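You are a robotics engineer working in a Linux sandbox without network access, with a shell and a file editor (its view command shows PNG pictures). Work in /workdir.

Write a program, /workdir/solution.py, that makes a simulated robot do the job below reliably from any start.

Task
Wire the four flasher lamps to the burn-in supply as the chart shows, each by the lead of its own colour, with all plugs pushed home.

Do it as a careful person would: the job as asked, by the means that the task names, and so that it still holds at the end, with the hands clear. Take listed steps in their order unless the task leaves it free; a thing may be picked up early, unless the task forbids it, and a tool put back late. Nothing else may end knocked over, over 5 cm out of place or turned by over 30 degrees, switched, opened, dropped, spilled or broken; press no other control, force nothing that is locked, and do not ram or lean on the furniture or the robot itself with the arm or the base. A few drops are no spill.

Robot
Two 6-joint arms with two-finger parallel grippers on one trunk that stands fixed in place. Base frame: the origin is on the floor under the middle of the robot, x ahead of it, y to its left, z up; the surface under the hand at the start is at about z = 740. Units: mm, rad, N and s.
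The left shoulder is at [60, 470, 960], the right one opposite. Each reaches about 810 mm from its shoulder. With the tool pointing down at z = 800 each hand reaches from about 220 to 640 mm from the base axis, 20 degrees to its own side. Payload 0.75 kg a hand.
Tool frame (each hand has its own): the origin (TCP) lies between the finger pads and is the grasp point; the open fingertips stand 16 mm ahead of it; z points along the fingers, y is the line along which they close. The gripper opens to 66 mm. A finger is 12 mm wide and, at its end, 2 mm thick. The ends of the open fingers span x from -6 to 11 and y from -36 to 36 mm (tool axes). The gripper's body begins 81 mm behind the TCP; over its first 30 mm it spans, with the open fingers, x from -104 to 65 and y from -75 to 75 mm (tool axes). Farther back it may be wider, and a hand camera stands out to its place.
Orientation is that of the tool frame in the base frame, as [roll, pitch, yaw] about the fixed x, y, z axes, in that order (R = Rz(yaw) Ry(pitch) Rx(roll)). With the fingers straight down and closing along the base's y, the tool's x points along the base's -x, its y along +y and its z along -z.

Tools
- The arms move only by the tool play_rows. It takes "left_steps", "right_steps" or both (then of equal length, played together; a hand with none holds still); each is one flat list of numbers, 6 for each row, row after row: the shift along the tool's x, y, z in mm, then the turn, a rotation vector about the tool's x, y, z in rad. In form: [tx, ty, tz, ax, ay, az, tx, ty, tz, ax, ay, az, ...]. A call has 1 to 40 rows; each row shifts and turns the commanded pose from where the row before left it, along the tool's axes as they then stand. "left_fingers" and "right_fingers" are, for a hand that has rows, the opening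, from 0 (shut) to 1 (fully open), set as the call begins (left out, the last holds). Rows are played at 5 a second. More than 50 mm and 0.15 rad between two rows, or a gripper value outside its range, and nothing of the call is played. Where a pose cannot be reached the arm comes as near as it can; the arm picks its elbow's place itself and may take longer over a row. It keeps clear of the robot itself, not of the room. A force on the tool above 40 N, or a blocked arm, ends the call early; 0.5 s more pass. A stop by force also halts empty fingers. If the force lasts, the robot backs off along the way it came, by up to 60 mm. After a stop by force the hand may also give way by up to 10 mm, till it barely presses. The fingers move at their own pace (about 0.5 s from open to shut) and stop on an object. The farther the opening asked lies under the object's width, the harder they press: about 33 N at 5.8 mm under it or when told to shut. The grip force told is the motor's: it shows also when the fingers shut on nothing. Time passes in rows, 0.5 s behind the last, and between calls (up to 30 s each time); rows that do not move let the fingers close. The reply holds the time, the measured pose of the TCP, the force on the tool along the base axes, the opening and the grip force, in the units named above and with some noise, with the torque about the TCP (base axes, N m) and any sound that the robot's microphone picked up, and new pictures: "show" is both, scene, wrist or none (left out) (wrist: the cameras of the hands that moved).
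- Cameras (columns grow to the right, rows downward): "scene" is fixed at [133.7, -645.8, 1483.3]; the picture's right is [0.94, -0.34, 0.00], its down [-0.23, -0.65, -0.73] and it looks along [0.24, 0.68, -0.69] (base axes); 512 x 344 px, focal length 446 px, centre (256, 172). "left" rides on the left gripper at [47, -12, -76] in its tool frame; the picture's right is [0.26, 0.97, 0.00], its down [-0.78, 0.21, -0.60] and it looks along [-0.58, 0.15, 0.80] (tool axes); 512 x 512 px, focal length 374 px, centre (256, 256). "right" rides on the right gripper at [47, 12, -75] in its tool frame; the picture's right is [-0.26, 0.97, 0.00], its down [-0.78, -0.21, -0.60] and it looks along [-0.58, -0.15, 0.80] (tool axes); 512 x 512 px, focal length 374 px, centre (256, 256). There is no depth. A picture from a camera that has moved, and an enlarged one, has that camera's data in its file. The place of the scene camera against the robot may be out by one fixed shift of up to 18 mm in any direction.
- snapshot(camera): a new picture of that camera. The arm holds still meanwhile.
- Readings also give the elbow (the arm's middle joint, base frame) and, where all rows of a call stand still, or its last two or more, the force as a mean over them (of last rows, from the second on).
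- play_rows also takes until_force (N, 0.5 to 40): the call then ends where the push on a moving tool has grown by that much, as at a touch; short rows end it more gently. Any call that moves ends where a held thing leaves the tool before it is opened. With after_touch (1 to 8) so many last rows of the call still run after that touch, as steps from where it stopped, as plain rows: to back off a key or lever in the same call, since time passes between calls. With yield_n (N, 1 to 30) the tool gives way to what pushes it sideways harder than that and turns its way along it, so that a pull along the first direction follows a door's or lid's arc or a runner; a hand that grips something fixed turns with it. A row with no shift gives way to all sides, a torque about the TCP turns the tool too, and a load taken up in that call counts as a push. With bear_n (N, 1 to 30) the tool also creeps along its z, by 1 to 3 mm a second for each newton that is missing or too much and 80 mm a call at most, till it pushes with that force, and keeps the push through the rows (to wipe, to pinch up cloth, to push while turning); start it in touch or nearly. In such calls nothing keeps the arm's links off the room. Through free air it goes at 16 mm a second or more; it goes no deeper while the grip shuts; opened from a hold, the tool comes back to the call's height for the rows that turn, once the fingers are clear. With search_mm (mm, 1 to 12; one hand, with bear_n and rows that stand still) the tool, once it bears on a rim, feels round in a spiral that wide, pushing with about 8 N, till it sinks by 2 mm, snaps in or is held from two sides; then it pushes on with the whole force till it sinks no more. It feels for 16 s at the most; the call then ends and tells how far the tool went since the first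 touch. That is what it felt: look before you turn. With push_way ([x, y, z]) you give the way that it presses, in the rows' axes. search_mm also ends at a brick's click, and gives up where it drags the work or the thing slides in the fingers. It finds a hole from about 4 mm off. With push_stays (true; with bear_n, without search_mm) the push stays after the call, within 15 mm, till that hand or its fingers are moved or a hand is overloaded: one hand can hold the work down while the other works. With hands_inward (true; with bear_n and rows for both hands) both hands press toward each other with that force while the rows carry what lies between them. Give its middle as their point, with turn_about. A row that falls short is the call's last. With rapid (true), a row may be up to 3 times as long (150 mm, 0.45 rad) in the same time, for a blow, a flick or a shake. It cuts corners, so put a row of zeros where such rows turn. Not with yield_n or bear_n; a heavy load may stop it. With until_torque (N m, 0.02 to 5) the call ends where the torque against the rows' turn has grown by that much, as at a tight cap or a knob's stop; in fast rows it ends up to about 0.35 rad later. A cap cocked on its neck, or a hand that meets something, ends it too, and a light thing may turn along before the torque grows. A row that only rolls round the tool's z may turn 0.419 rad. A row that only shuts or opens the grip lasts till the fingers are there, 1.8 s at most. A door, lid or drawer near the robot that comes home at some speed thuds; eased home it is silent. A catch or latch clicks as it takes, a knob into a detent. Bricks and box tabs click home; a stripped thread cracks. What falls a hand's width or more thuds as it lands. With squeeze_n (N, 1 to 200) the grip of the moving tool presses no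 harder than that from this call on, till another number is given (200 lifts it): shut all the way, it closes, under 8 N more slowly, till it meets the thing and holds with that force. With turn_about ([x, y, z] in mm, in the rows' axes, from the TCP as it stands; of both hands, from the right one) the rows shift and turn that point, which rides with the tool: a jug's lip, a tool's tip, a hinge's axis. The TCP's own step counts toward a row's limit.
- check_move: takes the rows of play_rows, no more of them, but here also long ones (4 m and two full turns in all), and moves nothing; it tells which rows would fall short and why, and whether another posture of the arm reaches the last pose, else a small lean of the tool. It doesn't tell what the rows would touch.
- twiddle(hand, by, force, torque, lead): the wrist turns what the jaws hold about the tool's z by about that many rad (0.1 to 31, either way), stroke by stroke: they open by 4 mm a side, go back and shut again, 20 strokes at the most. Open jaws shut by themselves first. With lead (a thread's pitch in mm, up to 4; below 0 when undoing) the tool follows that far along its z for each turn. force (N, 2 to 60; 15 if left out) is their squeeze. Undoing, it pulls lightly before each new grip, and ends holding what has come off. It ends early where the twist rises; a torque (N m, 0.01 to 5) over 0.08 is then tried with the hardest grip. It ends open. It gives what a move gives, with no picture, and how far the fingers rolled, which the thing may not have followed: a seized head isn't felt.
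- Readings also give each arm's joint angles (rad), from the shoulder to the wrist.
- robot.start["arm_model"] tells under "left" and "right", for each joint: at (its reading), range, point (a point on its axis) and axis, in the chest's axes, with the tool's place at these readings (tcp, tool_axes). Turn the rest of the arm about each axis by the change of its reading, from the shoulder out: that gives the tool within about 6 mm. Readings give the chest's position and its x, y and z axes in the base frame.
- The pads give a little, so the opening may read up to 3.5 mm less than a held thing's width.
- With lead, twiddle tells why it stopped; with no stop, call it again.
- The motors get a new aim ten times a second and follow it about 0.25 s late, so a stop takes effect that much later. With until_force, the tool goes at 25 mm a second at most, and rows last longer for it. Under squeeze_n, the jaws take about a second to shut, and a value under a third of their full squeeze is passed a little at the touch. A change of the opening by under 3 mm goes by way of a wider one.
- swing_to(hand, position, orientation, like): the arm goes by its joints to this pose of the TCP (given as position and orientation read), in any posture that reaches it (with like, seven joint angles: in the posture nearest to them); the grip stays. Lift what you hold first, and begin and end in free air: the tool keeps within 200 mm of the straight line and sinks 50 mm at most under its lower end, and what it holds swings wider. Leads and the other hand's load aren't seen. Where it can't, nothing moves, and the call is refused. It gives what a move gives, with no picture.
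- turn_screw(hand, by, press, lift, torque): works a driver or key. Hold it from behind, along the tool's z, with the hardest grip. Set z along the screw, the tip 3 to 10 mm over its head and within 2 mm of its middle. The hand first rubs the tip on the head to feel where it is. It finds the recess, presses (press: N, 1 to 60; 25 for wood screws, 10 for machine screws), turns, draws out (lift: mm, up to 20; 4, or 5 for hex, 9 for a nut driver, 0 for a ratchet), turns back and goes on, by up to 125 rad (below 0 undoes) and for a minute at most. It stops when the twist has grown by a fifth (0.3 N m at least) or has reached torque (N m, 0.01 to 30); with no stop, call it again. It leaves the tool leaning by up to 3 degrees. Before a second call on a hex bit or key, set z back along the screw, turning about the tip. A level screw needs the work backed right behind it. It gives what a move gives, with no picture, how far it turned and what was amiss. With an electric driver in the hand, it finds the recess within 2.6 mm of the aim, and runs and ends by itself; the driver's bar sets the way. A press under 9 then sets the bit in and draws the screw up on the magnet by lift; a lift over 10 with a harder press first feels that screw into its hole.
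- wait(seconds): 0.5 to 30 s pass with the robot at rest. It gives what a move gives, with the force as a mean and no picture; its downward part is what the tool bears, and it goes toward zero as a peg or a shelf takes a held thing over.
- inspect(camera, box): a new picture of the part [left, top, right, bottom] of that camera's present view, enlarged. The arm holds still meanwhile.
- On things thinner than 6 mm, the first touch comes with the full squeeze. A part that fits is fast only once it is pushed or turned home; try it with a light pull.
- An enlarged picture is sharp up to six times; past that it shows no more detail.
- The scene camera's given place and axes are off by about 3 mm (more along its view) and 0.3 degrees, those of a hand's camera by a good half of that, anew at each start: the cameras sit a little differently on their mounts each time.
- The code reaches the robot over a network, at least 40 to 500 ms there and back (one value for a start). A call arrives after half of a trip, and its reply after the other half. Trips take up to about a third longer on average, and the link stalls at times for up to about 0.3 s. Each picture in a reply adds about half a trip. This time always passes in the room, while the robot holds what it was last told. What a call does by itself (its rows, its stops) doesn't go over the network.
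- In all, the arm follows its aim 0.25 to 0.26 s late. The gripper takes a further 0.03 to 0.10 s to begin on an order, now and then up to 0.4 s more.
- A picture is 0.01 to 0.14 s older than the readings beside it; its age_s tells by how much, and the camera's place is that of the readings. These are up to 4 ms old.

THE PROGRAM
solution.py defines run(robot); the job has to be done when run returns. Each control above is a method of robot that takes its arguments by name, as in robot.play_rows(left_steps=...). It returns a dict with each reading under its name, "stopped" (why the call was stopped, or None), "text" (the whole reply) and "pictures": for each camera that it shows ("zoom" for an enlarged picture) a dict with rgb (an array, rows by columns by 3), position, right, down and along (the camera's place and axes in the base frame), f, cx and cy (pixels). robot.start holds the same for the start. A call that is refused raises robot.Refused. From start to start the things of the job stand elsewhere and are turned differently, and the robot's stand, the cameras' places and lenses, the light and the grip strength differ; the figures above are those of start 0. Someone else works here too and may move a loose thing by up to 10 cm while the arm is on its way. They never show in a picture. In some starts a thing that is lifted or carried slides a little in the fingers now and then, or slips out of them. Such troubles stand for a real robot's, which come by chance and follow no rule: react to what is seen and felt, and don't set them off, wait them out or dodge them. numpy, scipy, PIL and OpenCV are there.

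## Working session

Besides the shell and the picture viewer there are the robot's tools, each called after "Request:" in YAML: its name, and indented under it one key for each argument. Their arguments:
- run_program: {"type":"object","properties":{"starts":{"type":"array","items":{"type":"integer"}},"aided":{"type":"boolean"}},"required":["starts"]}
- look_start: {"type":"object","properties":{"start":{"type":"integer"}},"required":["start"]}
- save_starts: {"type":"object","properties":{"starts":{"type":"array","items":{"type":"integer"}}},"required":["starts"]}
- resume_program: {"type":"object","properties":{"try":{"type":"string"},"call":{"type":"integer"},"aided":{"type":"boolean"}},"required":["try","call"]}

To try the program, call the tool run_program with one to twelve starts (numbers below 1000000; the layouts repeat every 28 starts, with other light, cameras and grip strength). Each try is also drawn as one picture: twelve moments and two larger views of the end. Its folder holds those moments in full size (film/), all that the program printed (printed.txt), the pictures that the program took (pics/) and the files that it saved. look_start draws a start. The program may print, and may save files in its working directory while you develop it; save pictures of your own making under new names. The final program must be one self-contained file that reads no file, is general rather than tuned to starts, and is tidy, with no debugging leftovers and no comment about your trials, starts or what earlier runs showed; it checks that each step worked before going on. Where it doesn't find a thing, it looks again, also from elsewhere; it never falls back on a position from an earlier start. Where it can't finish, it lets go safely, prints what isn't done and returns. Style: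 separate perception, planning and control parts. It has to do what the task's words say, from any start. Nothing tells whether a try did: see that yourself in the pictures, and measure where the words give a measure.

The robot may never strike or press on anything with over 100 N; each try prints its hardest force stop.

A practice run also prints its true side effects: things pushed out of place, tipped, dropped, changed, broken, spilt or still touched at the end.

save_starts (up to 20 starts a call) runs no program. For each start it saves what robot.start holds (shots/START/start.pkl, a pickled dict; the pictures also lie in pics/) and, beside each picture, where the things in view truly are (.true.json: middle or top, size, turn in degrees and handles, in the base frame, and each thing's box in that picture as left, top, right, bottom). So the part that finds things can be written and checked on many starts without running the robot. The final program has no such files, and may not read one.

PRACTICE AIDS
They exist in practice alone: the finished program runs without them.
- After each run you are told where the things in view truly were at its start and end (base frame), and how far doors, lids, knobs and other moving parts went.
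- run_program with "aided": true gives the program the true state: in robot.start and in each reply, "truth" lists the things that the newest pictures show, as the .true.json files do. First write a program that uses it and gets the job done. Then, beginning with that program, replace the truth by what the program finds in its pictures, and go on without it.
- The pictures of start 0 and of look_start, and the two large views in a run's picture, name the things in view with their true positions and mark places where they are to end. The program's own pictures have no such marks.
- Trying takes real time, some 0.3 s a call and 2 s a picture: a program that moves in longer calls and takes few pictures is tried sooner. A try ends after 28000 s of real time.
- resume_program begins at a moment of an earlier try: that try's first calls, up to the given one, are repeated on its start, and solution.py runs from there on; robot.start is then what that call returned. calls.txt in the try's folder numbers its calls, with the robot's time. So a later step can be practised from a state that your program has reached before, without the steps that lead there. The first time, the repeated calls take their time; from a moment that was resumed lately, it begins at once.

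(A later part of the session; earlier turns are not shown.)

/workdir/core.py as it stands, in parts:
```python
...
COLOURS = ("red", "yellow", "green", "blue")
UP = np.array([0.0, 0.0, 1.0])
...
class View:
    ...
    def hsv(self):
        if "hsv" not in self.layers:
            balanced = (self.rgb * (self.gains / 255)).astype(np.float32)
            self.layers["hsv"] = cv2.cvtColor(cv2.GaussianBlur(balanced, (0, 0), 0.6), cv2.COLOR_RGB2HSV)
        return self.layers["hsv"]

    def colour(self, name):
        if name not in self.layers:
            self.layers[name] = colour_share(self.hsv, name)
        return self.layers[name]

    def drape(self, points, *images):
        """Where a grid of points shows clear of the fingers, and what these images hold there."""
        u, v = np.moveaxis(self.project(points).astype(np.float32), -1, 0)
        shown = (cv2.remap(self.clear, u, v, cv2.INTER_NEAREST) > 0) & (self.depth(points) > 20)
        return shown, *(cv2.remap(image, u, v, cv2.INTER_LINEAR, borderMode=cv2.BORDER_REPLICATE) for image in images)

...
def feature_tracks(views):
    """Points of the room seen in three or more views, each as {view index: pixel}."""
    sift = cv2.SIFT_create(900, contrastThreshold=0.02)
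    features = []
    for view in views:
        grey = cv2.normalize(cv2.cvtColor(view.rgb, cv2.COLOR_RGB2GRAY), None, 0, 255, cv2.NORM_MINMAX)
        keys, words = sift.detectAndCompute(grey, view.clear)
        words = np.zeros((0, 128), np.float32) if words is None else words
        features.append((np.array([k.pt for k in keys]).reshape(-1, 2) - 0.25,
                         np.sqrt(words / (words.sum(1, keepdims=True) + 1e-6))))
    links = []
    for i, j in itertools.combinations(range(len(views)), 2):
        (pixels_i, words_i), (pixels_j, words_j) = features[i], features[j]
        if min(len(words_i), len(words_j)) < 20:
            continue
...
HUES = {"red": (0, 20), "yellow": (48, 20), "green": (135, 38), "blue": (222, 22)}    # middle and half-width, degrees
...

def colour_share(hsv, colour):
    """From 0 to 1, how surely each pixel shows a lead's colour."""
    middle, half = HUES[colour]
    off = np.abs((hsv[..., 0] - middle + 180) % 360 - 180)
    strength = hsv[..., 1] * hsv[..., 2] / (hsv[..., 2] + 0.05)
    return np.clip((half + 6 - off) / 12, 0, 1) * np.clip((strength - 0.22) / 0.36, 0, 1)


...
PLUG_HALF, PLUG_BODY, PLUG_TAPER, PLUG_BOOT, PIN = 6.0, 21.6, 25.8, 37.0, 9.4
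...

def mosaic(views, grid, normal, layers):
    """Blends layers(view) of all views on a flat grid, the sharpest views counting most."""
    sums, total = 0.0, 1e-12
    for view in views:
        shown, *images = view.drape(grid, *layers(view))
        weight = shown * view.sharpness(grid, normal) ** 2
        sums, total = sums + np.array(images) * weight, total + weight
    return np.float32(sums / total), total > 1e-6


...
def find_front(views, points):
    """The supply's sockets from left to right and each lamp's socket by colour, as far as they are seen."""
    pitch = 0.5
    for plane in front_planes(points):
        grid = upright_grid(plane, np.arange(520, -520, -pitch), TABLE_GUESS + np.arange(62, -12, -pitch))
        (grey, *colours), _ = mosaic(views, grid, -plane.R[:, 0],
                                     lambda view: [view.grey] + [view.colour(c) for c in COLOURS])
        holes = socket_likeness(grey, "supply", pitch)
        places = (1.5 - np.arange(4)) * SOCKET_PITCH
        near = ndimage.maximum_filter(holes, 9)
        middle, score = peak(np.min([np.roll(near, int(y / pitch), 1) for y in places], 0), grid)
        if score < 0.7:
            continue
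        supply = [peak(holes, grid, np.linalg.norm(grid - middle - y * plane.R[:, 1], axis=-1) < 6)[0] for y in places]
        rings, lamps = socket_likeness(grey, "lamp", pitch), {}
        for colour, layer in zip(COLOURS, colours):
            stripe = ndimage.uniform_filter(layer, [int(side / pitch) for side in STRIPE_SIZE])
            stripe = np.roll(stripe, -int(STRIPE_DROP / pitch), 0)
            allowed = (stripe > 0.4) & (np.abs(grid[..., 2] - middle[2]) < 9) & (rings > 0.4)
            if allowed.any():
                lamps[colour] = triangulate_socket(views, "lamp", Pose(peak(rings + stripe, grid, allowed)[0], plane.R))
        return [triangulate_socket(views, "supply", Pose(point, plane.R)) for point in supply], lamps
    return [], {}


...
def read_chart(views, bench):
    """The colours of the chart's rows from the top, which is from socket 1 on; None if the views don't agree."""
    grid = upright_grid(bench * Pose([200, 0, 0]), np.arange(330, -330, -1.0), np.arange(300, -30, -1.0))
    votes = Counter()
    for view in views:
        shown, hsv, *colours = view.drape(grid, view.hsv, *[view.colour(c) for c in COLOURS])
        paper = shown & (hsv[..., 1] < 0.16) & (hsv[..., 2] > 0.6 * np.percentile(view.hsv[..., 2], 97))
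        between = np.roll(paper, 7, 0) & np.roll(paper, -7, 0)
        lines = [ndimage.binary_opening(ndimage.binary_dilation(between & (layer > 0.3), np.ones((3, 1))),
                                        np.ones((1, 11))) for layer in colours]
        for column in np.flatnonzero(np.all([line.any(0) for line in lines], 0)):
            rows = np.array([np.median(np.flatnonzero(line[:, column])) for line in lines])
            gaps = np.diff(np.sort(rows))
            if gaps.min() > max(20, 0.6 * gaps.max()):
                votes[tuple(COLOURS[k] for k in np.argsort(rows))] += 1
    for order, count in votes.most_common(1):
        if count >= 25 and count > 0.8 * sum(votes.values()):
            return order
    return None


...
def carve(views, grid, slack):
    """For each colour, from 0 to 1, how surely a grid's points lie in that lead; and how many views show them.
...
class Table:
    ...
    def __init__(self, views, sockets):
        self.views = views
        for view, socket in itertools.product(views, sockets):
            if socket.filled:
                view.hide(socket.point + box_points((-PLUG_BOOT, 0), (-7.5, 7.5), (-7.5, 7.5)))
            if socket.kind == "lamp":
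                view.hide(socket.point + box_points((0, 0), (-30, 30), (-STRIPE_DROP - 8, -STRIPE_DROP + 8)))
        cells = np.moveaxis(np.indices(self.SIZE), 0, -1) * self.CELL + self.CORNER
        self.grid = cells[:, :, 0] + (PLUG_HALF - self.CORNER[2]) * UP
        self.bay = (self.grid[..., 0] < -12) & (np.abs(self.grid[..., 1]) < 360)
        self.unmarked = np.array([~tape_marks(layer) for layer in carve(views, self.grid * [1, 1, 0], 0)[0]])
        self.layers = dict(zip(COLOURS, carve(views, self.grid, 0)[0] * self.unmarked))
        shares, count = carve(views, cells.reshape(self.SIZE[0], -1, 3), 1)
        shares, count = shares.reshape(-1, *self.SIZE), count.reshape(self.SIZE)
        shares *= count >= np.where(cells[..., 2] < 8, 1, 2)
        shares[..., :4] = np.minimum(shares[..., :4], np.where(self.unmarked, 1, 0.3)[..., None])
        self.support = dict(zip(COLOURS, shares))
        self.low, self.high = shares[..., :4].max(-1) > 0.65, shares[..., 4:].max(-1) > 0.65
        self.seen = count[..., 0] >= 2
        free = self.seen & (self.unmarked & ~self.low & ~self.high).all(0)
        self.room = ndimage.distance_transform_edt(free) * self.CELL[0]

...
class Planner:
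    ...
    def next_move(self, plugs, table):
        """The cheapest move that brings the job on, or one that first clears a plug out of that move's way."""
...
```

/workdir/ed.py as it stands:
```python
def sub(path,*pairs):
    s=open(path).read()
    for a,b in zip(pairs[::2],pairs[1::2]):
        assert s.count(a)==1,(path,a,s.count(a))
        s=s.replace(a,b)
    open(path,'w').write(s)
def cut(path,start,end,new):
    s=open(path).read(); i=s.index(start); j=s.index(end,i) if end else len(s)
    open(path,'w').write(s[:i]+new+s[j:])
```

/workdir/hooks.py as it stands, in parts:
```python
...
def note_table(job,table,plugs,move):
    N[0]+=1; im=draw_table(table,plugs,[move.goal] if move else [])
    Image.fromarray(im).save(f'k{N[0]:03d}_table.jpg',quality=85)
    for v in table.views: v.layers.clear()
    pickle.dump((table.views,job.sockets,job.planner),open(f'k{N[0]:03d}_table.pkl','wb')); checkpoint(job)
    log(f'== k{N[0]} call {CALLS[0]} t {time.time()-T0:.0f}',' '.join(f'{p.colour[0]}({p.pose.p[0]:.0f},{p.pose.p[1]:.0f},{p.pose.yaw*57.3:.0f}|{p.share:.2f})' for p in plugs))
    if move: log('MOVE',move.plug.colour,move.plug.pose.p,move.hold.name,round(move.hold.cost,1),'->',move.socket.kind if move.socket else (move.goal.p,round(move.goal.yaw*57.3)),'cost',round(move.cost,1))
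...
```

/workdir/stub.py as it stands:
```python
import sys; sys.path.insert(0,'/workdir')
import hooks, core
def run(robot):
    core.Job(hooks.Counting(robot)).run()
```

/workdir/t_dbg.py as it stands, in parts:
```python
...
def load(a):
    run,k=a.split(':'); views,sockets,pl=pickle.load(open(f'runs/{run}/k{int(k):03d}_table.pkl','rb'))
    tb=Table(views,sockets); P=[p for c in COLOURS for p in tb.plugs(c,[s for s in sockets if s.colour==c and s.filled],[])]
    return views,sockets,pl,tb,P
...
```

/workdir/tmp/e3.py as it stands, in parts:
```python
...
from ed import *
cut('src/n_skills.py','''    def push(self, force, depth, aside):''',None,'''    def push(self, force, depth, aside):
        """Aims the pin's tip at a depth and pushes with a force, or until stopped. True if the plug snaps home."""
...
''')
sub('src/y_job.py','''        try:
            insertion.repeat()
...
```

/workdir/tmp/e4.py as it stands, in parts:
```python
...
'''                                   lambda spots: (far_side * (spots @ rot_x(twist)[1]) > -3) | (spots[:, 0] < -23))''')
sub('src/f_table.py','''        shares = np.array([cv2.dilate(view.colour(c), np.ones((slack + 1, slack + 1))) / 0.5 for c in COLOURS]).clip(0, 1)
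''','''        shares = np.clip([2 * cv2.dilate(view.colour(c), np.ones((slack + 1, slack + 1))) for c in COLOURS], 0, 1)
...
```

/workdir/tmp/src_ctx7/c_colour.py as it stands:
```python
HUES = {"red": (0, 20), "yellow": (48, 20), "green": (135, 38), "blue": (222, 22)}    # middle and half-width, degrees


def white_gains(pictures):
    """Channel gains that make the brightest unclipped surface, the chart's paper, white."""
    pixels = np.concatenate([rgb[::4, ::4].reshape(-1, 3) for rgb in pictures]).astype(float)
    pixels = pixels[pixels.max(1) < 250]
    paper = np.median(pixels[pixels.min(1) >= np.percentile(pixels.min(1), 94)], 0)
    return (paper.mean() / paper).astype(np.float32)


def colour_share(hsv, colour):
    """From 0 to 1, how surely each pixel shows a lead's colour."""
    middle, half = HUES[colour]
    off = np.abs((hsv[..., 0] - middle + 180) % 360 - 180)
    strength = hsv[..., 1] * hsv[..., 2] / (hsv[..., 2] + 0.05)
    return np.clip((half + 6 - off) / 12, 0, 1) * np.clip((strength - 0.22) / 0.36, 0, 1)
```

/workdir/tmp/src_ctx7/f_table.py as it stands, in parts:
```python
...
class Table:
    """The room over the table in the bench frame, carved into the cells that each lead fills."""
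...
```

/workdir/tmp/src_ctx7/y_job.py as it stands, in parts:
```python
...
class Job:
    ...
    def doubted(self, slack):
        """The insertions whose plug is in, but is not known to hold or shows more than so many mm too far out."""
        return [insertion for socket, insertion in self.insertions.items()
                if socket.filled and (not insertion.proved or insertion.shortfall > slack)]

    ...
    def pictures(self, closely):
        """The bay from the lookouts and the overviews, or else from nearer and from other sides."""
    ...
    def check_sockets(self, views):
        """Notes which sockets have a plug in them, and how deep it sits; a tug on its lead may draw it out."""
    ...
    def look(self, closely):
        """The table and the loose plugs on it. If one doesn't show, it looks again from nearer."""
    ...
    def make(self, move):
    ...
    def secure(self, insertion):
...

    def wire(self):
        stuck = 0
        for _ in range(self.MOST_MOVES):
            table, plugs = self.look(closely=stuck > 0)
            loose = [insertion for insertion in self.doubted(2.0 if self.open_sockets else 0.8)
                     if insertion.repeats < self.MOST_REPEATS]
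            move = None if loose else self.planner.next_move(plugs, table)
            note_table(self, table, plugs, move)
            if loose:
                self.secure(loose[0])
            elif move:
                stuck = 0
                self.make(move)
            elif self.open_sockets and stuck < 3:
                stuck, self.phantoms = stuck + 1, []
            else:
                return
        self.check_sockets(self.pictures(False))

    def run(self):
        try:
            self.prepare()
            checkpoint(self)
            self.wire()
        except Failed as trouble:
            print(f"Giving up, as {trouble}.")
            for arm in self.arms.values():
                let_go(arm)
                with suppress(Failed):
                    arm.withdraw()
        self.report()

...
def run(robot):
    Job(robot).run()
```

```bash
cd /workdir && grep -n "\.hsv\|\.layers\|colour_share" src/*.py | cut -c1-170 && cp core.py tmp/core_v1.py && python - <<'EOF'
from ed import *
sub('src/b_calib.py',
'''        if "hsv" not in self.layers:
            balanced = (self.rgb * (self.gains / 255)).astype(np.float32)
            self.layers["hsv"] = cv2.cvtColor(cv2.GaussianBlur(balanced, (0, 0), 0.6), cv2.COLOR_RGB2HSV)
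        return self.layers["hsv"]

    def colour(self, name):
        if name not in self.layers:
            self.layers[name] = colour_share(self.hsv, name)
        return self.layers[name]
''','''        balanced = (self.rgb * (self.gains / 255)).astype(np.float32)
        return cv2.cvtColor(cv2.GaussianBlur(balanced, (0, 0), 0.6), cv2.COLOR_RGB2HSV)

    def colour(self, name):
        if not self.layers:
            self.layers.update(zip(COLOURS, colour_shares(self.hsv)))
        return self.layers[name]
''')
cut('src/c_colour.py','def colour_share(',None,'''def colour_shares(hsv):
    """For each lead's colour, from 0 to 1, how surely each pixel shows it."""
    strength = np.clip((hsv[..., 1] * hsv[..., 2] / (hsv[..., 2] + 0.05) - 0.22) / 0.36, 0, 1)
    for middle, half in map(HUES.get, COLOURS):
        off = np.abs((hsv[..., 0] - middle + 180) % 360 - 180)
        yield np.clip((half + 6 - off) / 12, 0, 1) * strength


''')
sub('src/e_fixture.py',
'''        (grey, *colours), _ = mosaic(views, grid, -plane.R[:, 0],
                                     lambda view: [view.grey] + [view.colour(c) for c in COLOURS])
''','''        grey, *colours = mosaic(views, grid, -plane.R[:, 0])
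''',
'''def mosaic(views, grid, normal, layers):
    """Blends layers(view) of all views on a flat grid, the sharpest views counting most."""
''','''def mosaic(views, grid, normal):
    """Blends the grey and the colour shares of all views on a flat grid, the sharpest views counting most."""
''',
'''view.drape(grid, *layers(view))''','''view.drape(grid, view.grey, *colour_shares(view.hsv))''',
'''    return np.float32(sums / total), total > 1e-6
''','''    return np.float32(sums / total)
''',
'''        shown, hsv, *colours = view.drape(grid, view.hsv, *[view.colour(c) for c in COLOURS])
        paper = shown & (hsv[..., 1] < 0.16) & (hsv[..., 2] > 0.6 * np.percentile(view.hsv[..., 2], 97))
''','''        picture = view.hsv
        shown, hsv, *colours = view.drape(grid, picture, *colour_shares(picture))
        paper = shown & (hsv[..., 1] < 0.16) & (hsv[..., 2] > 0.6 * np.percentile(picture[..., 2], 97))
''')
sub('src/n_skills.py','''        for view in views:
            view.layers.clear()
''','')
sub('src/f_table.py',
'''        cells = np.moveaxis(np.indices(self.SIZE), 0, -1) * self.CELL + self.CORNER
        self.grid = cells[:, :, 0] + (PLUG_HALF - self.CORNER[2]) * UP
''','''        x, y, heights = (corner + cell * np.arange(size) for corner, cell, size in zip(self.CORNER, self.CELL, self.SIZE))
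        self.grid = np.stack(np.meshgrid(x, y, [PLUG_HALF], indexing="ij"), -1)[:, :, 0]
''',
'''        shares, count = carve(views, cells.reshape(self.SIZE[0], -1, 3), 1)
        shares, count = shares.reshape(-1, *self.SIZE), count.reshape(self.SIZE)
        shares *= count >= np.where(cells[..., 2] < 8, 1, 2)
''','''        shares, count = np.zeros((len(COLOURS), *self.SIZE), np.float32), np.zeros(self.SIZE, np.uint8)
        for k, height in enumerate(heights):
            shares[..., k], count[..., k] = carve(views, self.grid + (height - PLUG_HALF) * UP, 1)
        shares *= count >= np.where(heights < 8, 1, 2)
''')
EOF
./build.sh && python make_solution.py; python t_mem.py 029_start39
```

```text
src/b_calib.py:22:        self.layers = {}
src/b_calib.py:31:        if "hsv" not in self.layers:
src/b_calib.py:33:            self.layers["hsv"] = cv2.cvtColor(cv2.GaussianBlur(balanced, (0, 0), 0.6), cv2.COLOR_RGB2HSV)
src/b_calib.py:34:        return self.layers["hsv"]
src/b_calib.py:37:        if name not in self.layers:
src/b_calib.py:38:            self.layers[name] = colour_share(self.hsv, name)
src/b_calib.py:39:        return self.layers[name]
src/c_colour.py:12:def colour_share(hsv, colour):
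src/e_fixture.py:136:        shown, hsv, *colours = view.drape(grid, view.hsv, *[view.colour(c) for c in COLOURS])
src/e_fixture.py:137:        paper = shown & (hsv[..., 1] < 0.16) & (hsv[..., 2] > 0.6 * np.percentile(view.hsv[..., 2], 97))
src/f_table.py:111:        self.layers = dict(zip(COLOURS, carve(views, self.grid, 0)[0] * self.unmarked))
src/f_table.py:130:        layer = carve(self.views, grid, 0)[0][index] * self.unmarked[index] if height else self.layers[colour]
src/f_table.py:194:            start = peak(ndimage.uniform_filter(self.layers[colour], 3), self.grid, self.bay)[0]
src/n_skills.py:28:            view.layers.clear()
2047 lines; longest 122
unused: []
long 860 122
py (12, 12)
import (81, 81)
views 20 (105, 108)
tracks now 0 peak 16 rss (141, 176) 7.6
calib now 1 peak 12 rss (142, 176) 8.5
front now 1 peak 54 rss (143, 208) 10.3
chart now 1 peak 33 rss (143, 208) 11.2
del now 0 peak 1 rss (143, 208) 11.2
table now 51 peak 69 rss (185, 208) 12.0
plugs now 53 peak 78 rss (170, 208) 22.5
plan now 53 peak 60 rss (174, 208) 22.8
table now 53 peak 122 rss (222, 238) 23.5
plugs now 53 peak 80 rss (222, 238) 32.8
plan now 53 peak 74 rss (222, 238) 34.6
table now 53 peak 122 rss (222, 239) 35.3
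plugs now 53 peak 80 rss (222, 239) 46.2
plan now 53 peak 59 rss (222, 239) 46.5
```

```bash
cd /workdir && python - <<'EOF'
from ed import *
sub('src/f_table.py',
'''        x, y, heights = (corner + cell * np.arange(size) for corner, cell, size in zip(self.CORNER, self.CELL, self.SIZE))
''','''        x, y, heights = (low + cell * np.arange(size) for low, cell, size in zip(self.CORNER, self.CELL, self.SIZE))
''')
cut('src/y_job.py','    def wire(self):','    def run(self):','''    def decide(self, closely):
        """Looks at the table. Returns the insertion that has to be secured, else the next move, else None."""
        table, plugs = self.look(closely)
        loose = [insertion for insertion in self.doubted(2.0 if self.open_sockets else 0.8)
                 if insertion.repeats < self.MOST_REPEATS]
        step = loose[0] if loose else self.planner.next_move(plugs, table)
        note_table(self, table, plugs, None if loose else step)
        return step

    def wire(self):
        stuck = 0
        for _ in range(self.MOST_MOVES):
            step = self.decide(closely=stuck > 0)
            if isinstance(step, Insertion):
                self.secure(step)
            elif step:
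                stuck = 0
                self.make(step)
            elif self.open_sockets and stuck < 3:
                stuck, self.phantoms = stuck + 1, []
            else:
                return
        self.check_sockets(self.pictures(False))

''')
EOF
./build.sh && python make_solution.py; cat > t_eq.py <<'EOF'
import dev,core,glob,sys,pickle,time,importlib.util,numpy as np
core.log=lambda *a:None
sp=importlib.util.spec_from_file_location('old','tmp/core_v1.py'); old=importlib.util.module_from_spec(sp); sys.modules['old']=old; sp.loader.exec_module(old); old.log=lambda *a:None
for f in sorted(glob.glob('runs/029_start41/k*_table.pkl'))[2:12:4]:
    T=[]
    for m in (core,old):
        vs,sockets,planner=pickle.load(open(f,'rb')); t0=time.process_time()
        for v in vs: v.__class__=m.View
        T.append(m.Table(vs,sockets)); print(round(time.process_time()-t0,2),end=' ')
    a,b=T; print(np.abs(a.grid-b.grid).max(),max(np.abs(a.support[c]-b.support[c]).max() for c in core.COLOURS),(a.low!=b.low).sum(),(a.high!=b.high).sum(),np.abs(a.room-b.room).max())
EOF
python t_eq.py; python t_survey.py 029_start41 | tail -4; grep -v "play_rows$\|snapshot$\|inspect$" runs/030_start10[357]/calls.txt | head; grep -h "STOP" runs/02[6-9]*/log.txt | head -20
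```

```text
2052 lines; longest 120
unused: []
1.6 1.18 0.0 0.0 0 0 0.0
0.69 0.72 0.0 0.0 0 0 0.0
0.71 0.68 0.0 0.0 0 0 0.0
[[ -0.1   64.13  36.37]
 [ -0.23  20.29  36.41]
 [ -0.33 -23.59  36.4 ]
 [ -0.41 -67.45  36.33]] {'red': array([  0.18, 252.64,  36.54]), 'yellow': array([  -0.54, -161.31,   36.41]), 'green': array([ -0.04, 157.77,  36.54]), 'blue': array([  -0.82, -255.9 ,   36.56])}
STOP [-197.7   77.2   16.9] [-5.   7.2 23.7] 3.2
STOP [-18.2 -16.5  49.5] [ 2.4 -5.7  3.8] 11.1
STOP [-19.2 -71.3  43.4] [-32.4 -18.7   6.2] 10.9
STOP [-38.  -41.8 136.9] [ 1.2 -0.9  0.8] 18.8
STOP [-24.5  16.   45.9] [-24.2  -6.9   3.5] 10.8
STOP [-78.6  22.3  51.8] [-3.6 -7.7  1.5] 0.0
STOP [-23.3  17.   45. ] [-29.6 -14.9   5.3] 10.8
STOP [-70.1  20.6  55.6] [-3.4 -7.1  1.3] 0.1
STOP [-23.8  15.9  46.2] [-25.3  -7.5   3.5] 10.8
STOP [-64.9  19.9  59.6] [-4.6 -7.3  2.3] 0.3
STOP [-19.2 155.6  48.2] [-31.7 -15.5   5. ] 10.8
STOP [-21.5  19.   48. ] [-34.1 -16.6   5.7] 10.6
STOP [-192.7  253.2   17.2] [-8.2  7.5 31.3] 12.5
STOP [-192.3  249.2   17.3] [-5.6  5.2 31.2] 9.4
STOP [-93.3 205.6  19.3] [-2.9  1.6 13.9] 20.5
STOP [-209.4  -78.5   72.9] [-2.  -3.5 -0.6] 0.0Traceback (most recent call last):
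  File "/workdir/t_survey.py", line 26, in <module>
    (g,),_=mosaic(used,grid,-bench.R[:,0],lambda v:[v.grey]); r=socket_likeness(g,'lamp',.5)
           ~~~~~~^^^^^^^^^^^^^^^^^^^^^^^^^^^^^^^^^^^^^^^^^^^
TypeError: mosaic() takes 3 positional arguments but 4 were given
```

```bash
cd /workdir && cp stub.py solution.py
```

```text
(no output)
```

Request:
run_program:
  starts: [39,41,102,103,105,107,111,112,113,114]

```text
start 39: the program ran to its end; ended at 1049 s after 469 calls; force stops 0; side effects: none; picture: runs/031_start39/film.png
truly, at the start (base frame, mm): blue lead middle [402.0, 92.0, 742.0]; blue plug middle [317.0, 3.0, 746.0], turned 62.0 degrees; blue plug middle [353.0, -21.0, 746.0], turned 63.0 degrees; yellow lead middle [479.0, 211.0, 743.0]; yellow plug middle [417.0, 111.0, 746.0], turned 60.0 degrees; yellow plug middle [454.0, 88.0, 746.0], turned 58.0 degrees; green lead middle [291.0, -233.0, 742.0]; green plug middle [296.0, -110.0, 746.0], turned -99.0 degrees; green plug middle [339.0, -120.0, 746.0], turned -109.0 degrees; red lead middle [452.0, -248.0, 742.0]; red plug middle [402.0, -135.0, 746.0], turned -70.0 degrees; red plug middle [444.0, -125.0, 746.0], turned -81.0 degrees; yellow fuse middle [439.0, 385.0, 760.0], turned 0.0 degrees; orange terminal plug middle [483.0, 385.0, 760.0], turned 90.0 degrees; timer card middle [525.0, 385.0, 769.0], turned -90.0 degrees; buzzer middle [439.0, 431.0, 761.0], turned -90.0 degrees
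truly, at the end (base frame, mm): blue lead middle [404.0, -181.0, 758.0]; blue plug middle [509.0, -300.0, 777.0], turned 118.0 degrees; blue plug middle [509.0, -67.0, 778.0], turned 94.0 degrees; yellow lead middle [404.0, -92.0, 757.0]; yellow plug middle [509.0, -204.0, 778.0], turned -94.0 degrees; yellow plug middle [510.0, 20.0, 778.0], turned 95.0 degrees; green lead middle [404.0, 0.0, 758.0]; green plug middle [510.0, 115.0, 778.0], turned -146.0 degrees; green plug middle [510.0, -111.0, 778.0], turned -34.0 degrees; red lead middle [454.0, 44.0, 772.0]; red plug middle [510.0, 209.0, 778.0], turned -145.0 degrees; red plug middle [509.0, -24.0, 778.0], turned -87.0 degrees; parts holder middle [483.0, 408.0, 748.0], turned -90.0 degrees; scrap tray middle [433.0, -500.0, 755.0], turned -90.0 degrees
All four lamps are wired, and all eight plugs are home.

start 41: the program ran to its end; ended at 819 s after 406 calls; force stops 0; side effects: none; picture: runs/031_start41/film.png
truly, at the start (base frame, mm): blue lead middle [399.0, 259.0, 742.0]; blue plug middle [332.0, 156.0, 746.0], turned 71.0 degrees; blue plug middle [373.0, 139.0, 746.0], turned 74.0 degrees; yellow lead middle [393.0, 128.0, 743.0]; yellow plug middle [395.0, 7.0, 746.0], turned 100.0 degrees; yellow plug middle [438.0, 14.0, 746.0], turned 103.0 degrees; green lead middle [351.0, -97.0, 742.0]; green plug middle [304.0, 4.0, 746.0], turned -44.0 degrees; green plug middle [340.0, 29.0, 746.0], turned -66.0 degrees; red lead middle [394.0, -202.0, 742.0]; red plug middle [414.0, -80.0, 746.0], turned -105.0 degrees; red plug middle [456.0, -95.0, 746.0], turned -114.0 degrees; yellow fuse middle [439.0, 435.0, 760.0], turned 0.0 degrees; orange terminal plug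 middle [483.0, 435.0, 760.0], turned 90.0 degrees; timer card middle [525.0, 435.0, 769.0], turned -90.0 degrees; black knob middle [353.0, 465.0, 749.0], turned -90.0 degrees
truly, at the end (base frame, mm): blue lead middle [405.0, -133.0, 758.0]; blue plug middle [510.0, -250.0, 778.0], turned 102.0 degrees; blue plug middle [510.0, -17.0, 777.0], turned -101.0 degrees; yellow lead middle [432.0, 3.0, 761.0]; yellow plug middle [510.0, -155.0, 778.0], turned 118.0 degrees; yellow plug middle [510.0, 71.0, 778.0], turned 178.0 degrees; green lead middle [404.0, 59.0, 757.0]; green plug middle [510.0, 165.0, 778.0], turned -166.0 degrees; green plug middle [509.0, -61.0, 777.0], turned 157.0 degrees; red lead middle [424.0, 109.0, 757.0]; red plug middle [509.0, 260.0, 777.0], turned 180.0 degrees; red plug middle [509.0, 27.0, 777.0], turned -96.0 degrees; black knob middle [353.0, 465.0, 749.0], turned -90.0 degrees; scrap tray middle [433.0, -450.0, 755.0], turned -90.0 degrees; orange terminal plug middle [483.0, 435.0, 760.0], turned 90.0 degrees; buzzer middle [439.0, 481.0, 761.0], turned -90.0 degrees
All four lamps are wired, and all eight plugs are home.

start 102: the program ran to its end; ended at 1248 s after 493 calls; force stops 0; side effects: none; picture: runs/031_start102/film.png
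truly, at the start (base frame, mm): blue lead middle [329.0, 268.0, 742.0]; blue plug middle [279.0, 156.0, 746.0], turned 83.0 degrees; blue plug middle [321.0, 145.0, 746.0], turned 82.0 degrees; yellow lead middle [459.0, 306.0, 742.0]; yellow plug middle [469.0, 183.0, 746.0], turned 115.0 degrees; yellow plug middle [511.0, 195.0, 746.0], turned 107.0 degrees; green lead middle [454.0, 36.0, 742.0]; green plug middle [368.0, 124.0, 746.0], turned -54.0 degrees; green plug middle [405.0, 149.0, 746.0], turned -60.0 degrees; red lead middle [488.0, -100.0, 743.0]; red plug middle [436.0, -2.0, 746.0], turned -37.0 degrees; red plug middle [470.0, 25.0, 746.0], turned -119.0 degrees; yellow fuse middle [439.0, 535.0, 760.0], turned 0.0 degrees; timer card middle [525.0, 535.0, 769.0], turned -90.0 degrees; orange terminal plug middle [483.0, 535.0, 760.0], turned 90.0 degrees; relay middle [483.0, 581.0, 764.0], turned 90.0 degrees
truly, at the end (base frame, mm): blue lead middle [414.0, -9.0, 760.0]; blue plug middle [510.0, -150.0, 777.0], turned -180.0 degrees; blue plug middle [510.0, 83.0, 778.0], turned -114.0 degrees; yellow lead middle [435.0, 90.0, 766.0]; yellow plug middle [510.0, -54.0, 778.0], turned 88.0 degrees; yellow plug middle [510.0, 171.0, 778.0], turned 166.0 degrees; green lead middle [448.0, 143.0, 769.0]; green plug middle [510.0, 265.0, 778.0], turned -90.0 degrees; green plug middle [510.0, 39.0, 778.0], turned 89.0 degrees; red lead middle [461.0, 201.0, 776.0]; red plug middle [510.0, 359.0, 778.0], turned -88.0 degrees; red plug middle [509.0, 127.0, 779.0], turned 5.0 degrees; thumb nut middle [448.0, -482.0, 831.0], turned -90.0 degrees; scrap tray middle [433.0, -350.0, 755.0], turned -90.0 degrees; filter guard middle [448.0, -555.0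, 830.0], turned -90.0 degrees; clogged filter middle [448.0, -555.0, 804.0], turned -90.0 degrees
All four lamps are wired, and all eight plugs are home.

start 103: the program ran to its end; ended at 892 s after 407 calls; force stops 0; side effects: none; picture: runs/031_start103/film.png
truly, at the start (base frame, mm): blue lead middle [244.0, 163.0, 742.0]; blue plug middle [233.0, 39.0, 746.0], turned 105.0 degrees; blue plug middle [276.0, 46.0, 746.0], turned 107.0 degrees; yellow lead middle [332.0, 157.0, 742.0]; yellow plug middle [352.0, 38.0, 746.0], turned 107.0 degrees; yellow plug middle [395.0, 49.0, 746.0], turned 108.0 degrees; green lead middle [334.0, -160.0, 742.0]; green plug middle [286.0, -50.0, 746.0], turned -69.0 degrees; green plug middle [328.0, -34.0, 746.0], turned -73.0 degrees; red lead middle [397.0, -268.0, 742.0]; red plug middle [375.0, -146.0, 746.0], turned -84.0 degrees; red plug middle [419.0, -146.0, 746.0], turned -95.0 degrees; orange terminal plug middle [433.0, 335.0, 760.0], turned 90.0 degrees; timer card middle [475.0, 335.0, 769.0], turned -90.0 degrees; wiring chart middle [730.0, -5.0, 873.0], turned -85.0 degrees; parts holder middle [433.0, 358.0, 748.0], turned -90.0 degrees
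truly, at the end (base frame, mm): blue lead middle [356.0, -227.0, 757.0]; blue plug middle [460.0, -350.0, 778.0], turned 94.0 degrees; blue plug middle [460.0, -117.0, 778.0], turned 137.0 degrees; yellow lead middle [355.0, -141.0, 756.0]; yellow plug middle [460.0, -255.0, 778.0], turned 95.0 degrees; yellow plug middle [460.0, -29.0, 778.0], turned 93.0 degrees; green lead middle [356.0, -43.0, 763.0]; green plug middle [460.0, 65.0, 778.0], turned -89.0 degrees; green plug middle [459.0, -160.0, 778.0], turned -93.0 degrees; red lead middle [385.0, 0.0, 765.0]; red plug middle [460.0, 160.0, 778.0], turned -159.0 degrees; red plug middle [459.0, -74.0, 778.0], turned -62.0 degrees; buzzer middle [389.0, 381.0, 761.0], turned -90.0 degrees; black knob middle [303.0, 365.0, 749.0], turned -90.0 degrees; parts holder middle [433.0, 358.0, 748.0], turned -90.0 degrees; scrap tray middle [383.0, -550.0, 755.0], turned -90.0 degrees
All four lamps are wired, and all eight plugs are home.

start 105: the program ran to its end; ended at 1113 s after 467 calls; force stops 2, the hardest at 40 N; side effects: none; picture: runs/031_start105/film.png
truly, at the start (base frame, mm): blue lead middle [318.0, 78.0, 742.0]; blue plug middle [272.0, -36.0, 746.0], turned 85.0 degrees; blue plug middle [315.0, -45.0, 746.0], turned 85.0 degrees; yellow lead middle [389.0, 95.0, 742.0]; yellow plug middle [371.0, -27.0, 746.0], turned 102.0 degrees; yellow plug middle [415.0, -25.0, 746.0], turned 93.0 degrees; green lead middle [283.0, -340.0, 742.0]; green plug middle [267.0, -228.0, 746.0], turned -67.0 degrees; green plug middle [309.0, -217.0, 746.0], turned -83.0 degrees; red lead middle [379.0, -245.0, 742.0]; red plug middle [411.0, -126.0, 746.0], turned -109.0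 degrees; red plug middle [451.0, -145.0, 746.0], turned -121.0 degrees; orange terminal plug middle [433.0, 385.0, 760.0], turned 90.0 degrees; timer card middle [475.0, 385.0, 769.0], turned -90.0 degrees; black knob middle [303.0, 415.0, 749.0], turned -90.0 degrees; parts holder middle [433.0, 408.0, 748.0], turned -90.0 degrees
truly, at the end (base frame, mm): blue lead middle [355.0, -176.0, 757.0]; blue plug middle [460.0, -300.0, 778.0], turned 98.0 degrees; blue plug middle [460.0, -67.0, 777.0], turned 165.0 degrees; yellow lead middle [357.0, -83.0, 758.0]; yellow plug middle [460.0, -205.0, 778.0], turned 127.0 degrees; yellow plug middle [460.0, 20.0, 778.0], turned 99.0 degrees; green lead middle [365.0, -27.0, 757.0]; green plug middle [460.0, 115.0, 778.0], turned 130.0 degrees; green plug middle [460.0, -111.0, 778.0], turned -173.0 degrees; red lead middle [355.0, 92.0, 758.0]; red plug middle [460.0, 210.0, 778.0], turned 170.0 degrees; red plug middle [460.0, -23.0, 778.0], turned 164.0 degrees; orange terminal plug middle [433.0, 385.0, 760.0], turned 90.0 degrees; buzzer middle [389.0, 431.0, 761.0], turned -90.0 degrees; black knob middle [303.0, 415.0, 749.0], turned -90.0 degrees; timer card middle [475.0, 385.0, 769.0], turned -90.0 degrees
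Trying again, as the right arm was stopped: stopped in row 1 (right hand): the force on the tool passed its limit at 40 N (the readings are from after the stop); the commanded pose is now the measured one.
Trying again, as the right arm was stopped: stopped in row 1 (right hand): the force on the tool passed its limit at 40 N (the readings are from after the stop); the commanded pose is now the measured one.
Pushing the plug in the yellow lead's socket on the supply home once more.
All four lamps are wired, and all eight plugs are home.

start 107: the program ran to its end; ended at 791 s after 393 calls; force stops 0; side effects: none; picture: runs/031_start107/film.png
truly, at the start (base frame, mm): blue lead middle [304.0, 47.0, 742.0]; blue plug middle [302.0, -77.0, 746.0], turned 106.0 degrees; blue plug middle [346.0, -69.0, 746.0], turned 106.0 degrees; yellow lead middle [416.0, 101.0, 742.0]; yellow plug middle [390.0, -20.0, 746.0], turned 98.0 degrees; yellow plug middle [434.0, -21.0, 746.0], turned 90.0 degrees; green lead middle [333.0, -412.0, 742.0]; green plug middle [333.0, -297.0, 746.0], turned -80.0 degrees; green plug middle [377.0, -293.0, 746.0], turned -94.0 degrees; red lead middle [422.0, -222.0, 742.0]; red plug middle [402.0, -100.0, 746.0], turned -85.0 degrees; red plug middle [446.0, -101.0, 746.0], turned -96.0 degrees; orange terminal plug middle [483.0, 335.0, 760.0], turned 90.0 degrees; parts holder middle [483.0, 358.0, 748.0], turned -90.0 degrees
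truly, at the end (base frame, mm): blue lead middle [406.0, -233.0, 756.0]; blue plug middle [510.0, -350.0, 778.0], turned 96.0 degrees; blue plug middle [509.0, -117.0, 777.0], turned 170.0 degrees; yellow lead middle [440.0, -95.0, 767.0]; yellow plug middle [509.0, -254.0, 778.0], turned 88.0 degrees; yellow plug middle [509.0, -29.0, 777.0], turned 96.0 degrees; green lead middle [409.0, -38.0, 758.0]; green plug middle [510.0, 65.0, 778.0], turned -94.0 degrees; green plug middle [509.0, -161.0, 777.0], turned 172.0 degrees; red lead middle [428.0, 15.0, 761.0]; red plug middle [510.0, 160.0, 778.0], turned -119.0 degrees; red plug middle [510.0, -73.0, 778.0], turned 169.0 degrees; scrap tray middle [433.0, -550.0, 755.0], turned -90.0 degrees
All four lamps are wired, and all eight plugs are home.

start 111: the program ran to its end; ended at 1015 s after 425 calls; force stops 0; side effects: none; picture: runs/031_start111/film.png
truly, at the start (base frame, mm): blue lead middle [246.0, 246.0, 739.0]; blue plug middle [297.0, 134.0, 746.0], turned -126.0 degrees; blue plug middle [333.0, 159.0, 746.0], turned -148.0 degrees; yellow lead middle [426.0, 210.0, 742.0]; yellow plug middle [456.0, 91.0, 746.0], turned 124.0 degrees; yellow plug middle [496.0, 109.0, 746.0], turned 116.0 degrees; green lead middle [312.0, -265.0, 742.0]; green plug middle [284.0, -144.0, 746.0], turned -84.0 degrees; green plug middle [328.0, -142.0, 746.0], turned -93.0 degrees; red lead middle [399.0, -110.0, 742.0]; red plug middle [371.0, 10.0, 746.0], turned -81.0 degrees; red plug middle [415.0, 12.0, 746.0], turned -92.0 degrees; orange terminal plug middle [483.0, 435.0, 760.0], turned 90.0 degrees; black knob middle [353.0, 465.0, 749.0], turned -90.0 degrees; timer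 card middle [525.0, 435.0, 769.0], turned -90.0 degrees; parts holder middle [483.0, 458.0, 748.0], turned -90.0 degrees
truly, at the end (base frame, mm): blue lead middle [405.0, -131.0, 758.0]; blue plug middle [509.0, -250.0, 777.0], turned 178.0 degrees; blue plug middle [510.0, -17.0, 778.0], turned -89.0 degrees; yellow lead middle [404.0, -40.0, 757.0]; yellow plug middle [510.0, -155.0, 778.0], turned -158.0 degrees; yellow plug middle [510.0, 71.0, 778.0], turned 175.0 degrees; green lead middle [404.0, 51.0, 758.0]; green plug middle [510.0, 165.0, 778.0], turned 177.0 degrees; green plug middle [510.0, -61.0, 778.0], turned -89.0 degrees; red lead middle [405.0, 142.0, 757.0]; red plug middle [510.0, 260.0, 778.0], turned -101.0 degrees; red plug middle [510.0, 27.0, 778.0], turned -91.0 degrees; black knob middle [353.0, 465.0, 749.0], turned -90.0 degrees; scrap tray middle [433.0, -450.0, 755.0], turned -90.0 degrees; buzzer middle [439.0, 481.0, 761.0], turned -90.0 degrees; relay middle [483.0, 481.0, 764.0], turned 90.0 degrees
All four lamps are wired, and all eight plugs are home.

start 112: the program ran to its end; ended at 1253 s after 593 calls; force stops 0; side effects: none; picture: runs/031_start112/film.png
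truly, at the start (base frame, mm): blue lead middle [336.0, 239.0, 742.0]; blue plug middle [332.0, 115.0, 746.0], turned 105.0 degrees; blue plug middle [375.0, 122.0, 746.0], turned 105.0 degrees; yellow lead middle [490.0, 100.0, 742.0]; yellow plug middle [434.0, 2.0, 746.0], turned 52.0 degrees; yellow plug middle [470.0, -24.0, 746.0], turned 60.0 degrees; green lead middle [427.0, -312.0, 742.0]; green plug middle [379.0, -198.0, 746.0], turned -72.0 degrees; green plug middle [421.0, -188.0, 746.0], turned -86.0 degrees; red lead middle [395.0, -178.0, 744.0]; red plug middle [373.0, -57.0, 746.0], turned -104.0 degrees; red plug middle [417.0, -60.0, 746.0], turned -72.0 degrees; black knob middle [353.0, 415.0, 749.0], turned -90.0 degrees; timer card middle [525.0, 385.0, 769.0], turned -90.0 degrees; buzzer middle [439.0, 431.0, 761.0], turned -90.0 degrees; parts holder middle [483.0, 408.0, 748.0], turned -90.0 degrees
truly, at the end (base frame, mm): blue lead middle [435.0, -136.0, 767.0]; blue plug middle [509.0, -300.0, 777.0], turned 116.0 degrees; blue plug middle [509.0, -67.0, 778.0], turned -160.0 degrees; yellow lead middle [431.0, -70.0, 769.0]; yellow plug middle [510.0, -205.0, 778.0], turned 102.0 degrees; yellow plug middle [510.0, 21.0, 778.0], turned 90.0 degrees; green lead middle [404.0, -2.0, 759.0]; green plug middle [510.0, 115.0, 778.0], turned -117.0 degrees; green plug middle [510.0, -111.0, 778.0], turned -146.0 degrees; red lead middle [413.0, 87.0, 762.0]; red plug middle [510.0, 210.0, 778.0], turned -160.0 degrees; red plug middle [510.0, -23.0, 778.0], turned -94.0 degrees; parts holder middle [483.0, 408.0, 748.0], turned -90.0 degrees; scrap tray middle [433.0, -500.0, 755.0], turned -90.0 degrees
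Trying again, as something is in the way of the right hand.
The plug has come out of the blue lead's socket on the lamp.
Trying again, as the plug lies so in the hand that it can't go into the yellow lead's socket on the supply.
All four lamps are wired, and all eight plugs are home.

start 113: the program ran to its end; ended at 933 s after 367 calls; force stops 0; side effects: none; picture: runs/031_start113/film.png
truly, at the start (base frame, mm): blue lead middle [264.0, 129.0, 742.0]; blue plug middle [296.0, 10.0, 746.0], turned -162.0 degrees; blue plug middle [335.0, 29.0, 746.0], turned -173.0 degrees; yellow lead middle [393.0, 151.0, 742.0]; yellow plug middle [395.0, 27.0, 746.0], turned 111.0 degrees; yellow plug middle [438.0, 36.0, 746.0], turned 103.0 degrees; green lead middle [245.0, -268.0, 738.0]; green plug middle [288.0, -152.0, 746.0], turned 131.0 degrees; green plug middle [326.0, -175.0, 746.0], turned 152.0 degrees; red lead middle [443.0, -208.0, 742.0]; red plug middle [423.0, -87.0, 746.0], turned -85.0 degrees; red plug middle [467.0, -87.0, 746.0], turned -96.0 degrees; orange terminal plug middle [483.0, 385.0, 760.0], turned 90.0 degrees; timer card middle [525.0, 385.0, 769.0], turned -90.0 degrees; buzzer middle [439.0, 431.0, 761.0], turned -90.0 degrees; parts holder middle [483.0, 408.0, 748.0], turned -90.0 degrees
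truly, at the end (base frame, mm): blue lead middle [405.0, -184.0, 758.0]; blue plug middle [509.0, -300.0, 777.0], turned 111.0 degrees; blue plug middle [509.0, -67.0, 777.0], turned 177.0 degrees; yellow lead middle [436.0, -45.0, 764.0]; yellow plug middle [510.0, -205.0, 778.0], turned -162.0 degrees; yellow plug middle [510.0, 21.0, 778.0], turned 93.0 degrees; green lead middle [403.0, 2.0, 758.0]; green plug middle [510.0, 115.0, 777.0], turned -176.0 degrees; green plug middle [510.0, -111.0, 777.0], turned -179.0 degrees; red lead middle [424.0, 62.0, 759.0]; red plug middle [510.0, 210.0, 778.0], turned -136.0 degrees; red plug middle [510.0, -23.0, 777.0], turned -100.0 degrees; parts holder middle [483.0, 408.0, 748.0], turned -90.0 degrees; scrap tray middle [433.0, -500.0, 755.0], turned -90.0 degrees; thumb nut middle [448.0, -632.0, 831.0], turned -90.0 degrees
Pushing the plug in the blue lead's socket on the lamp home once more.
All four lamps are wired, and all eight plugs are home.

start 114: the program ran to its end; ended at 806 s after 410 calls; force stops 0; side effects: none; picture: runs/031_start114/film.png
truly, at the start (base frame, mm): blue lead middle [305.0, 323.0, 742.0]; blue plug middle [281.0, 202.0, 746.0], turned 96.0 degrees; blue plug middle [325.0, 201.0, 746.0], turned 95.0 degrees; yellow lead middle [453.0, 340.0, 742.0]; yellow plug middle [396.0, 240.0, 746.0], turned 55.0 degrees; yellow plug middle [432.0, 215.0, 746.0], turned 58.0 degrees; green lead middle [339.0, -17.0, 742.0]; green plug middle [392.0, 94.0, 746.0], turned -123.0 degrees; green plug middle [428.0, 68.0, 746.0], turned -132.0 degrees; red lead middle [417.0, -198.0, 742.0]; red plug middle [358.0, -89.0, 746.0], turned -66.0 degrees; red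 plug middle [400.0, -76.0, 746.0], turned -77.0 degrees; timer card middle [475.0, 485.0, 769.0], turned -90.0 degrees; yellow fuse middle [389.0, 485.0, 760.0], turned 0.0 degrees; orange terminal plug middle [433.0, 485.0, 760.0], turned 90.0 degrees; relay middle [433.0, 531.0, 764.0], turned 90.0 degrees
truly, at the end (base frame, mm): blue lead middle [356.0, -88.0, 758.0]; blue plug middle [460.0, -200.0, 778.0], turned 173.0 degrees; blue plug middle [460.0, 33.0, 778.0], turned -142.0 degrees; yellow lead middle [360.0, 20.0, 754.0]; yellow plug middle [460.0, -105.0, 778.0], turned 92.0 degrees; yellow plug middle [459.0, 121.0, 777.0], turned 180.0 degrees; green lead middle [363.0, 74.0, 758.0]; green plug middle [460.0, 215.0, 778.0], turned -176.0 degrees; green plug middle [460.0, -11.0, 778.0], turned 91.0 degrees; red lead middle [355.0, 193.0, 759.0]; red plug middle [460.0, 310.0, 778.0], turned -87.0 degrees; red plug middle [460.0, 77.0, 778.0], turned -91.0 degrees; scrap tray middle [383.0, -400.0, 755.0], turned -90.0 degrees; orange terminal plug middle [433.0, 485.0, 760.0], turned 90.0 degrees; timer card middle [475.0, 485.0, 769.0], turned -90.0 degrees; buzzer middle [389.0, 531.0, 761.0], turned -90.0 degrees
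All four lamps are wired, and all eight plugs are home.
```

```bash
cd /workdir; grep -B7 -A1 "^STOP" runs/031_start105/log.txt | grep -v "^overlaps\|^tasks\|^depths" | cut -c1-190; echo; grep -B6 -A2 "BLOCKED\|heard\|lies so" runs/031_start112/log.txt | grep -v "^overlaps\|^tasks\|^depths" | cut -c1-170; grep -h "^miss" runs/031*/log.txt runs/029*/log.txt | python -c "
import sys,numpy as np
a=np.array([[float(x) for x in l[5:].replace('[',' ').replace(']',' ').split()] for l in sys.stdin]); print(len(a),a.mean(0).round(2),a.std(0).round(2))"
```

```text
== k16 call 198 t 464 y(-76,-3,-21|0.58) b(-75,-36,-53|0.83) b(-247,-70,-102|0.81) g(-167,-159,105|0.82) g(-209,-171,105|0.79)
MOVE green [-166.7 -159.2    5.6] ('green', 'body', 'right') 0.0 -> (array([-131., -150.,    6.]), 100) cost 2.1
hover 0.91 [-0.1  0.9 -0.1] 5.48 [0.7 2.1 0. ]
room [24. 24.] 0.0
again [-0.4 -1.4  2.3]
miss [ 0.3 -1.2  2.3] 0.0
   !! 205 {'stopped in row 1 (right hand)': 'the force on the tool passed its limit at 40 N (the readings are from after the stop); the commanded pose is now the measured one'}
STOP [-163.7 -180.6   17.9] [ -8.1 -11.3  23.3] 10.8
PRINT Trying again, as the right arm was stopped: stopped in row 1 (right hand): the force on the tool passed its limit at 40 N (the readings are from after the stop); the commanded pose is 
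--
== k29 call 338 t 704 g(-129,-150,102|0.82) g(-180,-143,99|0.65)
MOVE green [-180.  -142.9    4.9] ('green', 2.0, 'right') 2.8 -> (array([-196.,   75.,    6.]), 80) cost 5.3
hover cable [0.  1.5 0. ]
room [24. 24.] 0.0
again [-1.7 -1.6  3.2]
miss [-1.6 -1.6  3.1] 0.0
   !! 345 {'stopped in row 1 (right hand)': 'the force on the tool passed its limit at 40 N (the readings are from after the stop); the commanded pose is now the measured one'}
STOP [-174.2 -211.4   15.7] [-8.  -9.  23.6] 10.2
PRINT Trying again, as the right arm was stopped: stopped in row 1 (right hand): the force on the tool passed its limit at 40 N (the readings are from after the stop); the commanded pose is 

MOVE yellow [-134.5  -13.8    6.2] ('yellow', 'body', 'right') 7.4 -> supply cost 8.2
hover 0.68 [-0.1 -0.4  0. ] 6.18 [-0.4  1.1 -0. ]
room [6.5 7.5] 1.0
again [ 0.2 -0.   3.8]
miss [ 0.2 -0.   3.3] 0.0
grip 11.1
   !! 458 {'heard': 'pop'}
BLOCKED [-8.3 14.4  5.8] [-4.7 -7.2  1.5]
PRINT Trying again, as something is in the way of the right hand.
socket blue lamp 0.05
--
hover 0.4 [-0.5 -1.9 -0.3] 8.34 [22.  -2.8 -0.5]
room [24.  6.] -4.19
again [ 1.1 -0.9  3.5]
miss [ 1.  -1.8  2.5] 0.0
grip 13.3
sight 0.55 [-10.7   1.3  -5.4] [-0.3 12.7  3.1] hole [ 0.  -0.2  0.4] roll -0.1
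PRINT Trying again, as the plug lies so in the hand that it can't go into the yellow lead's socket on the supply.
268 [-0.07  0.03  0.83  0.06] [0.79 0.79 1.18 0.43]
```

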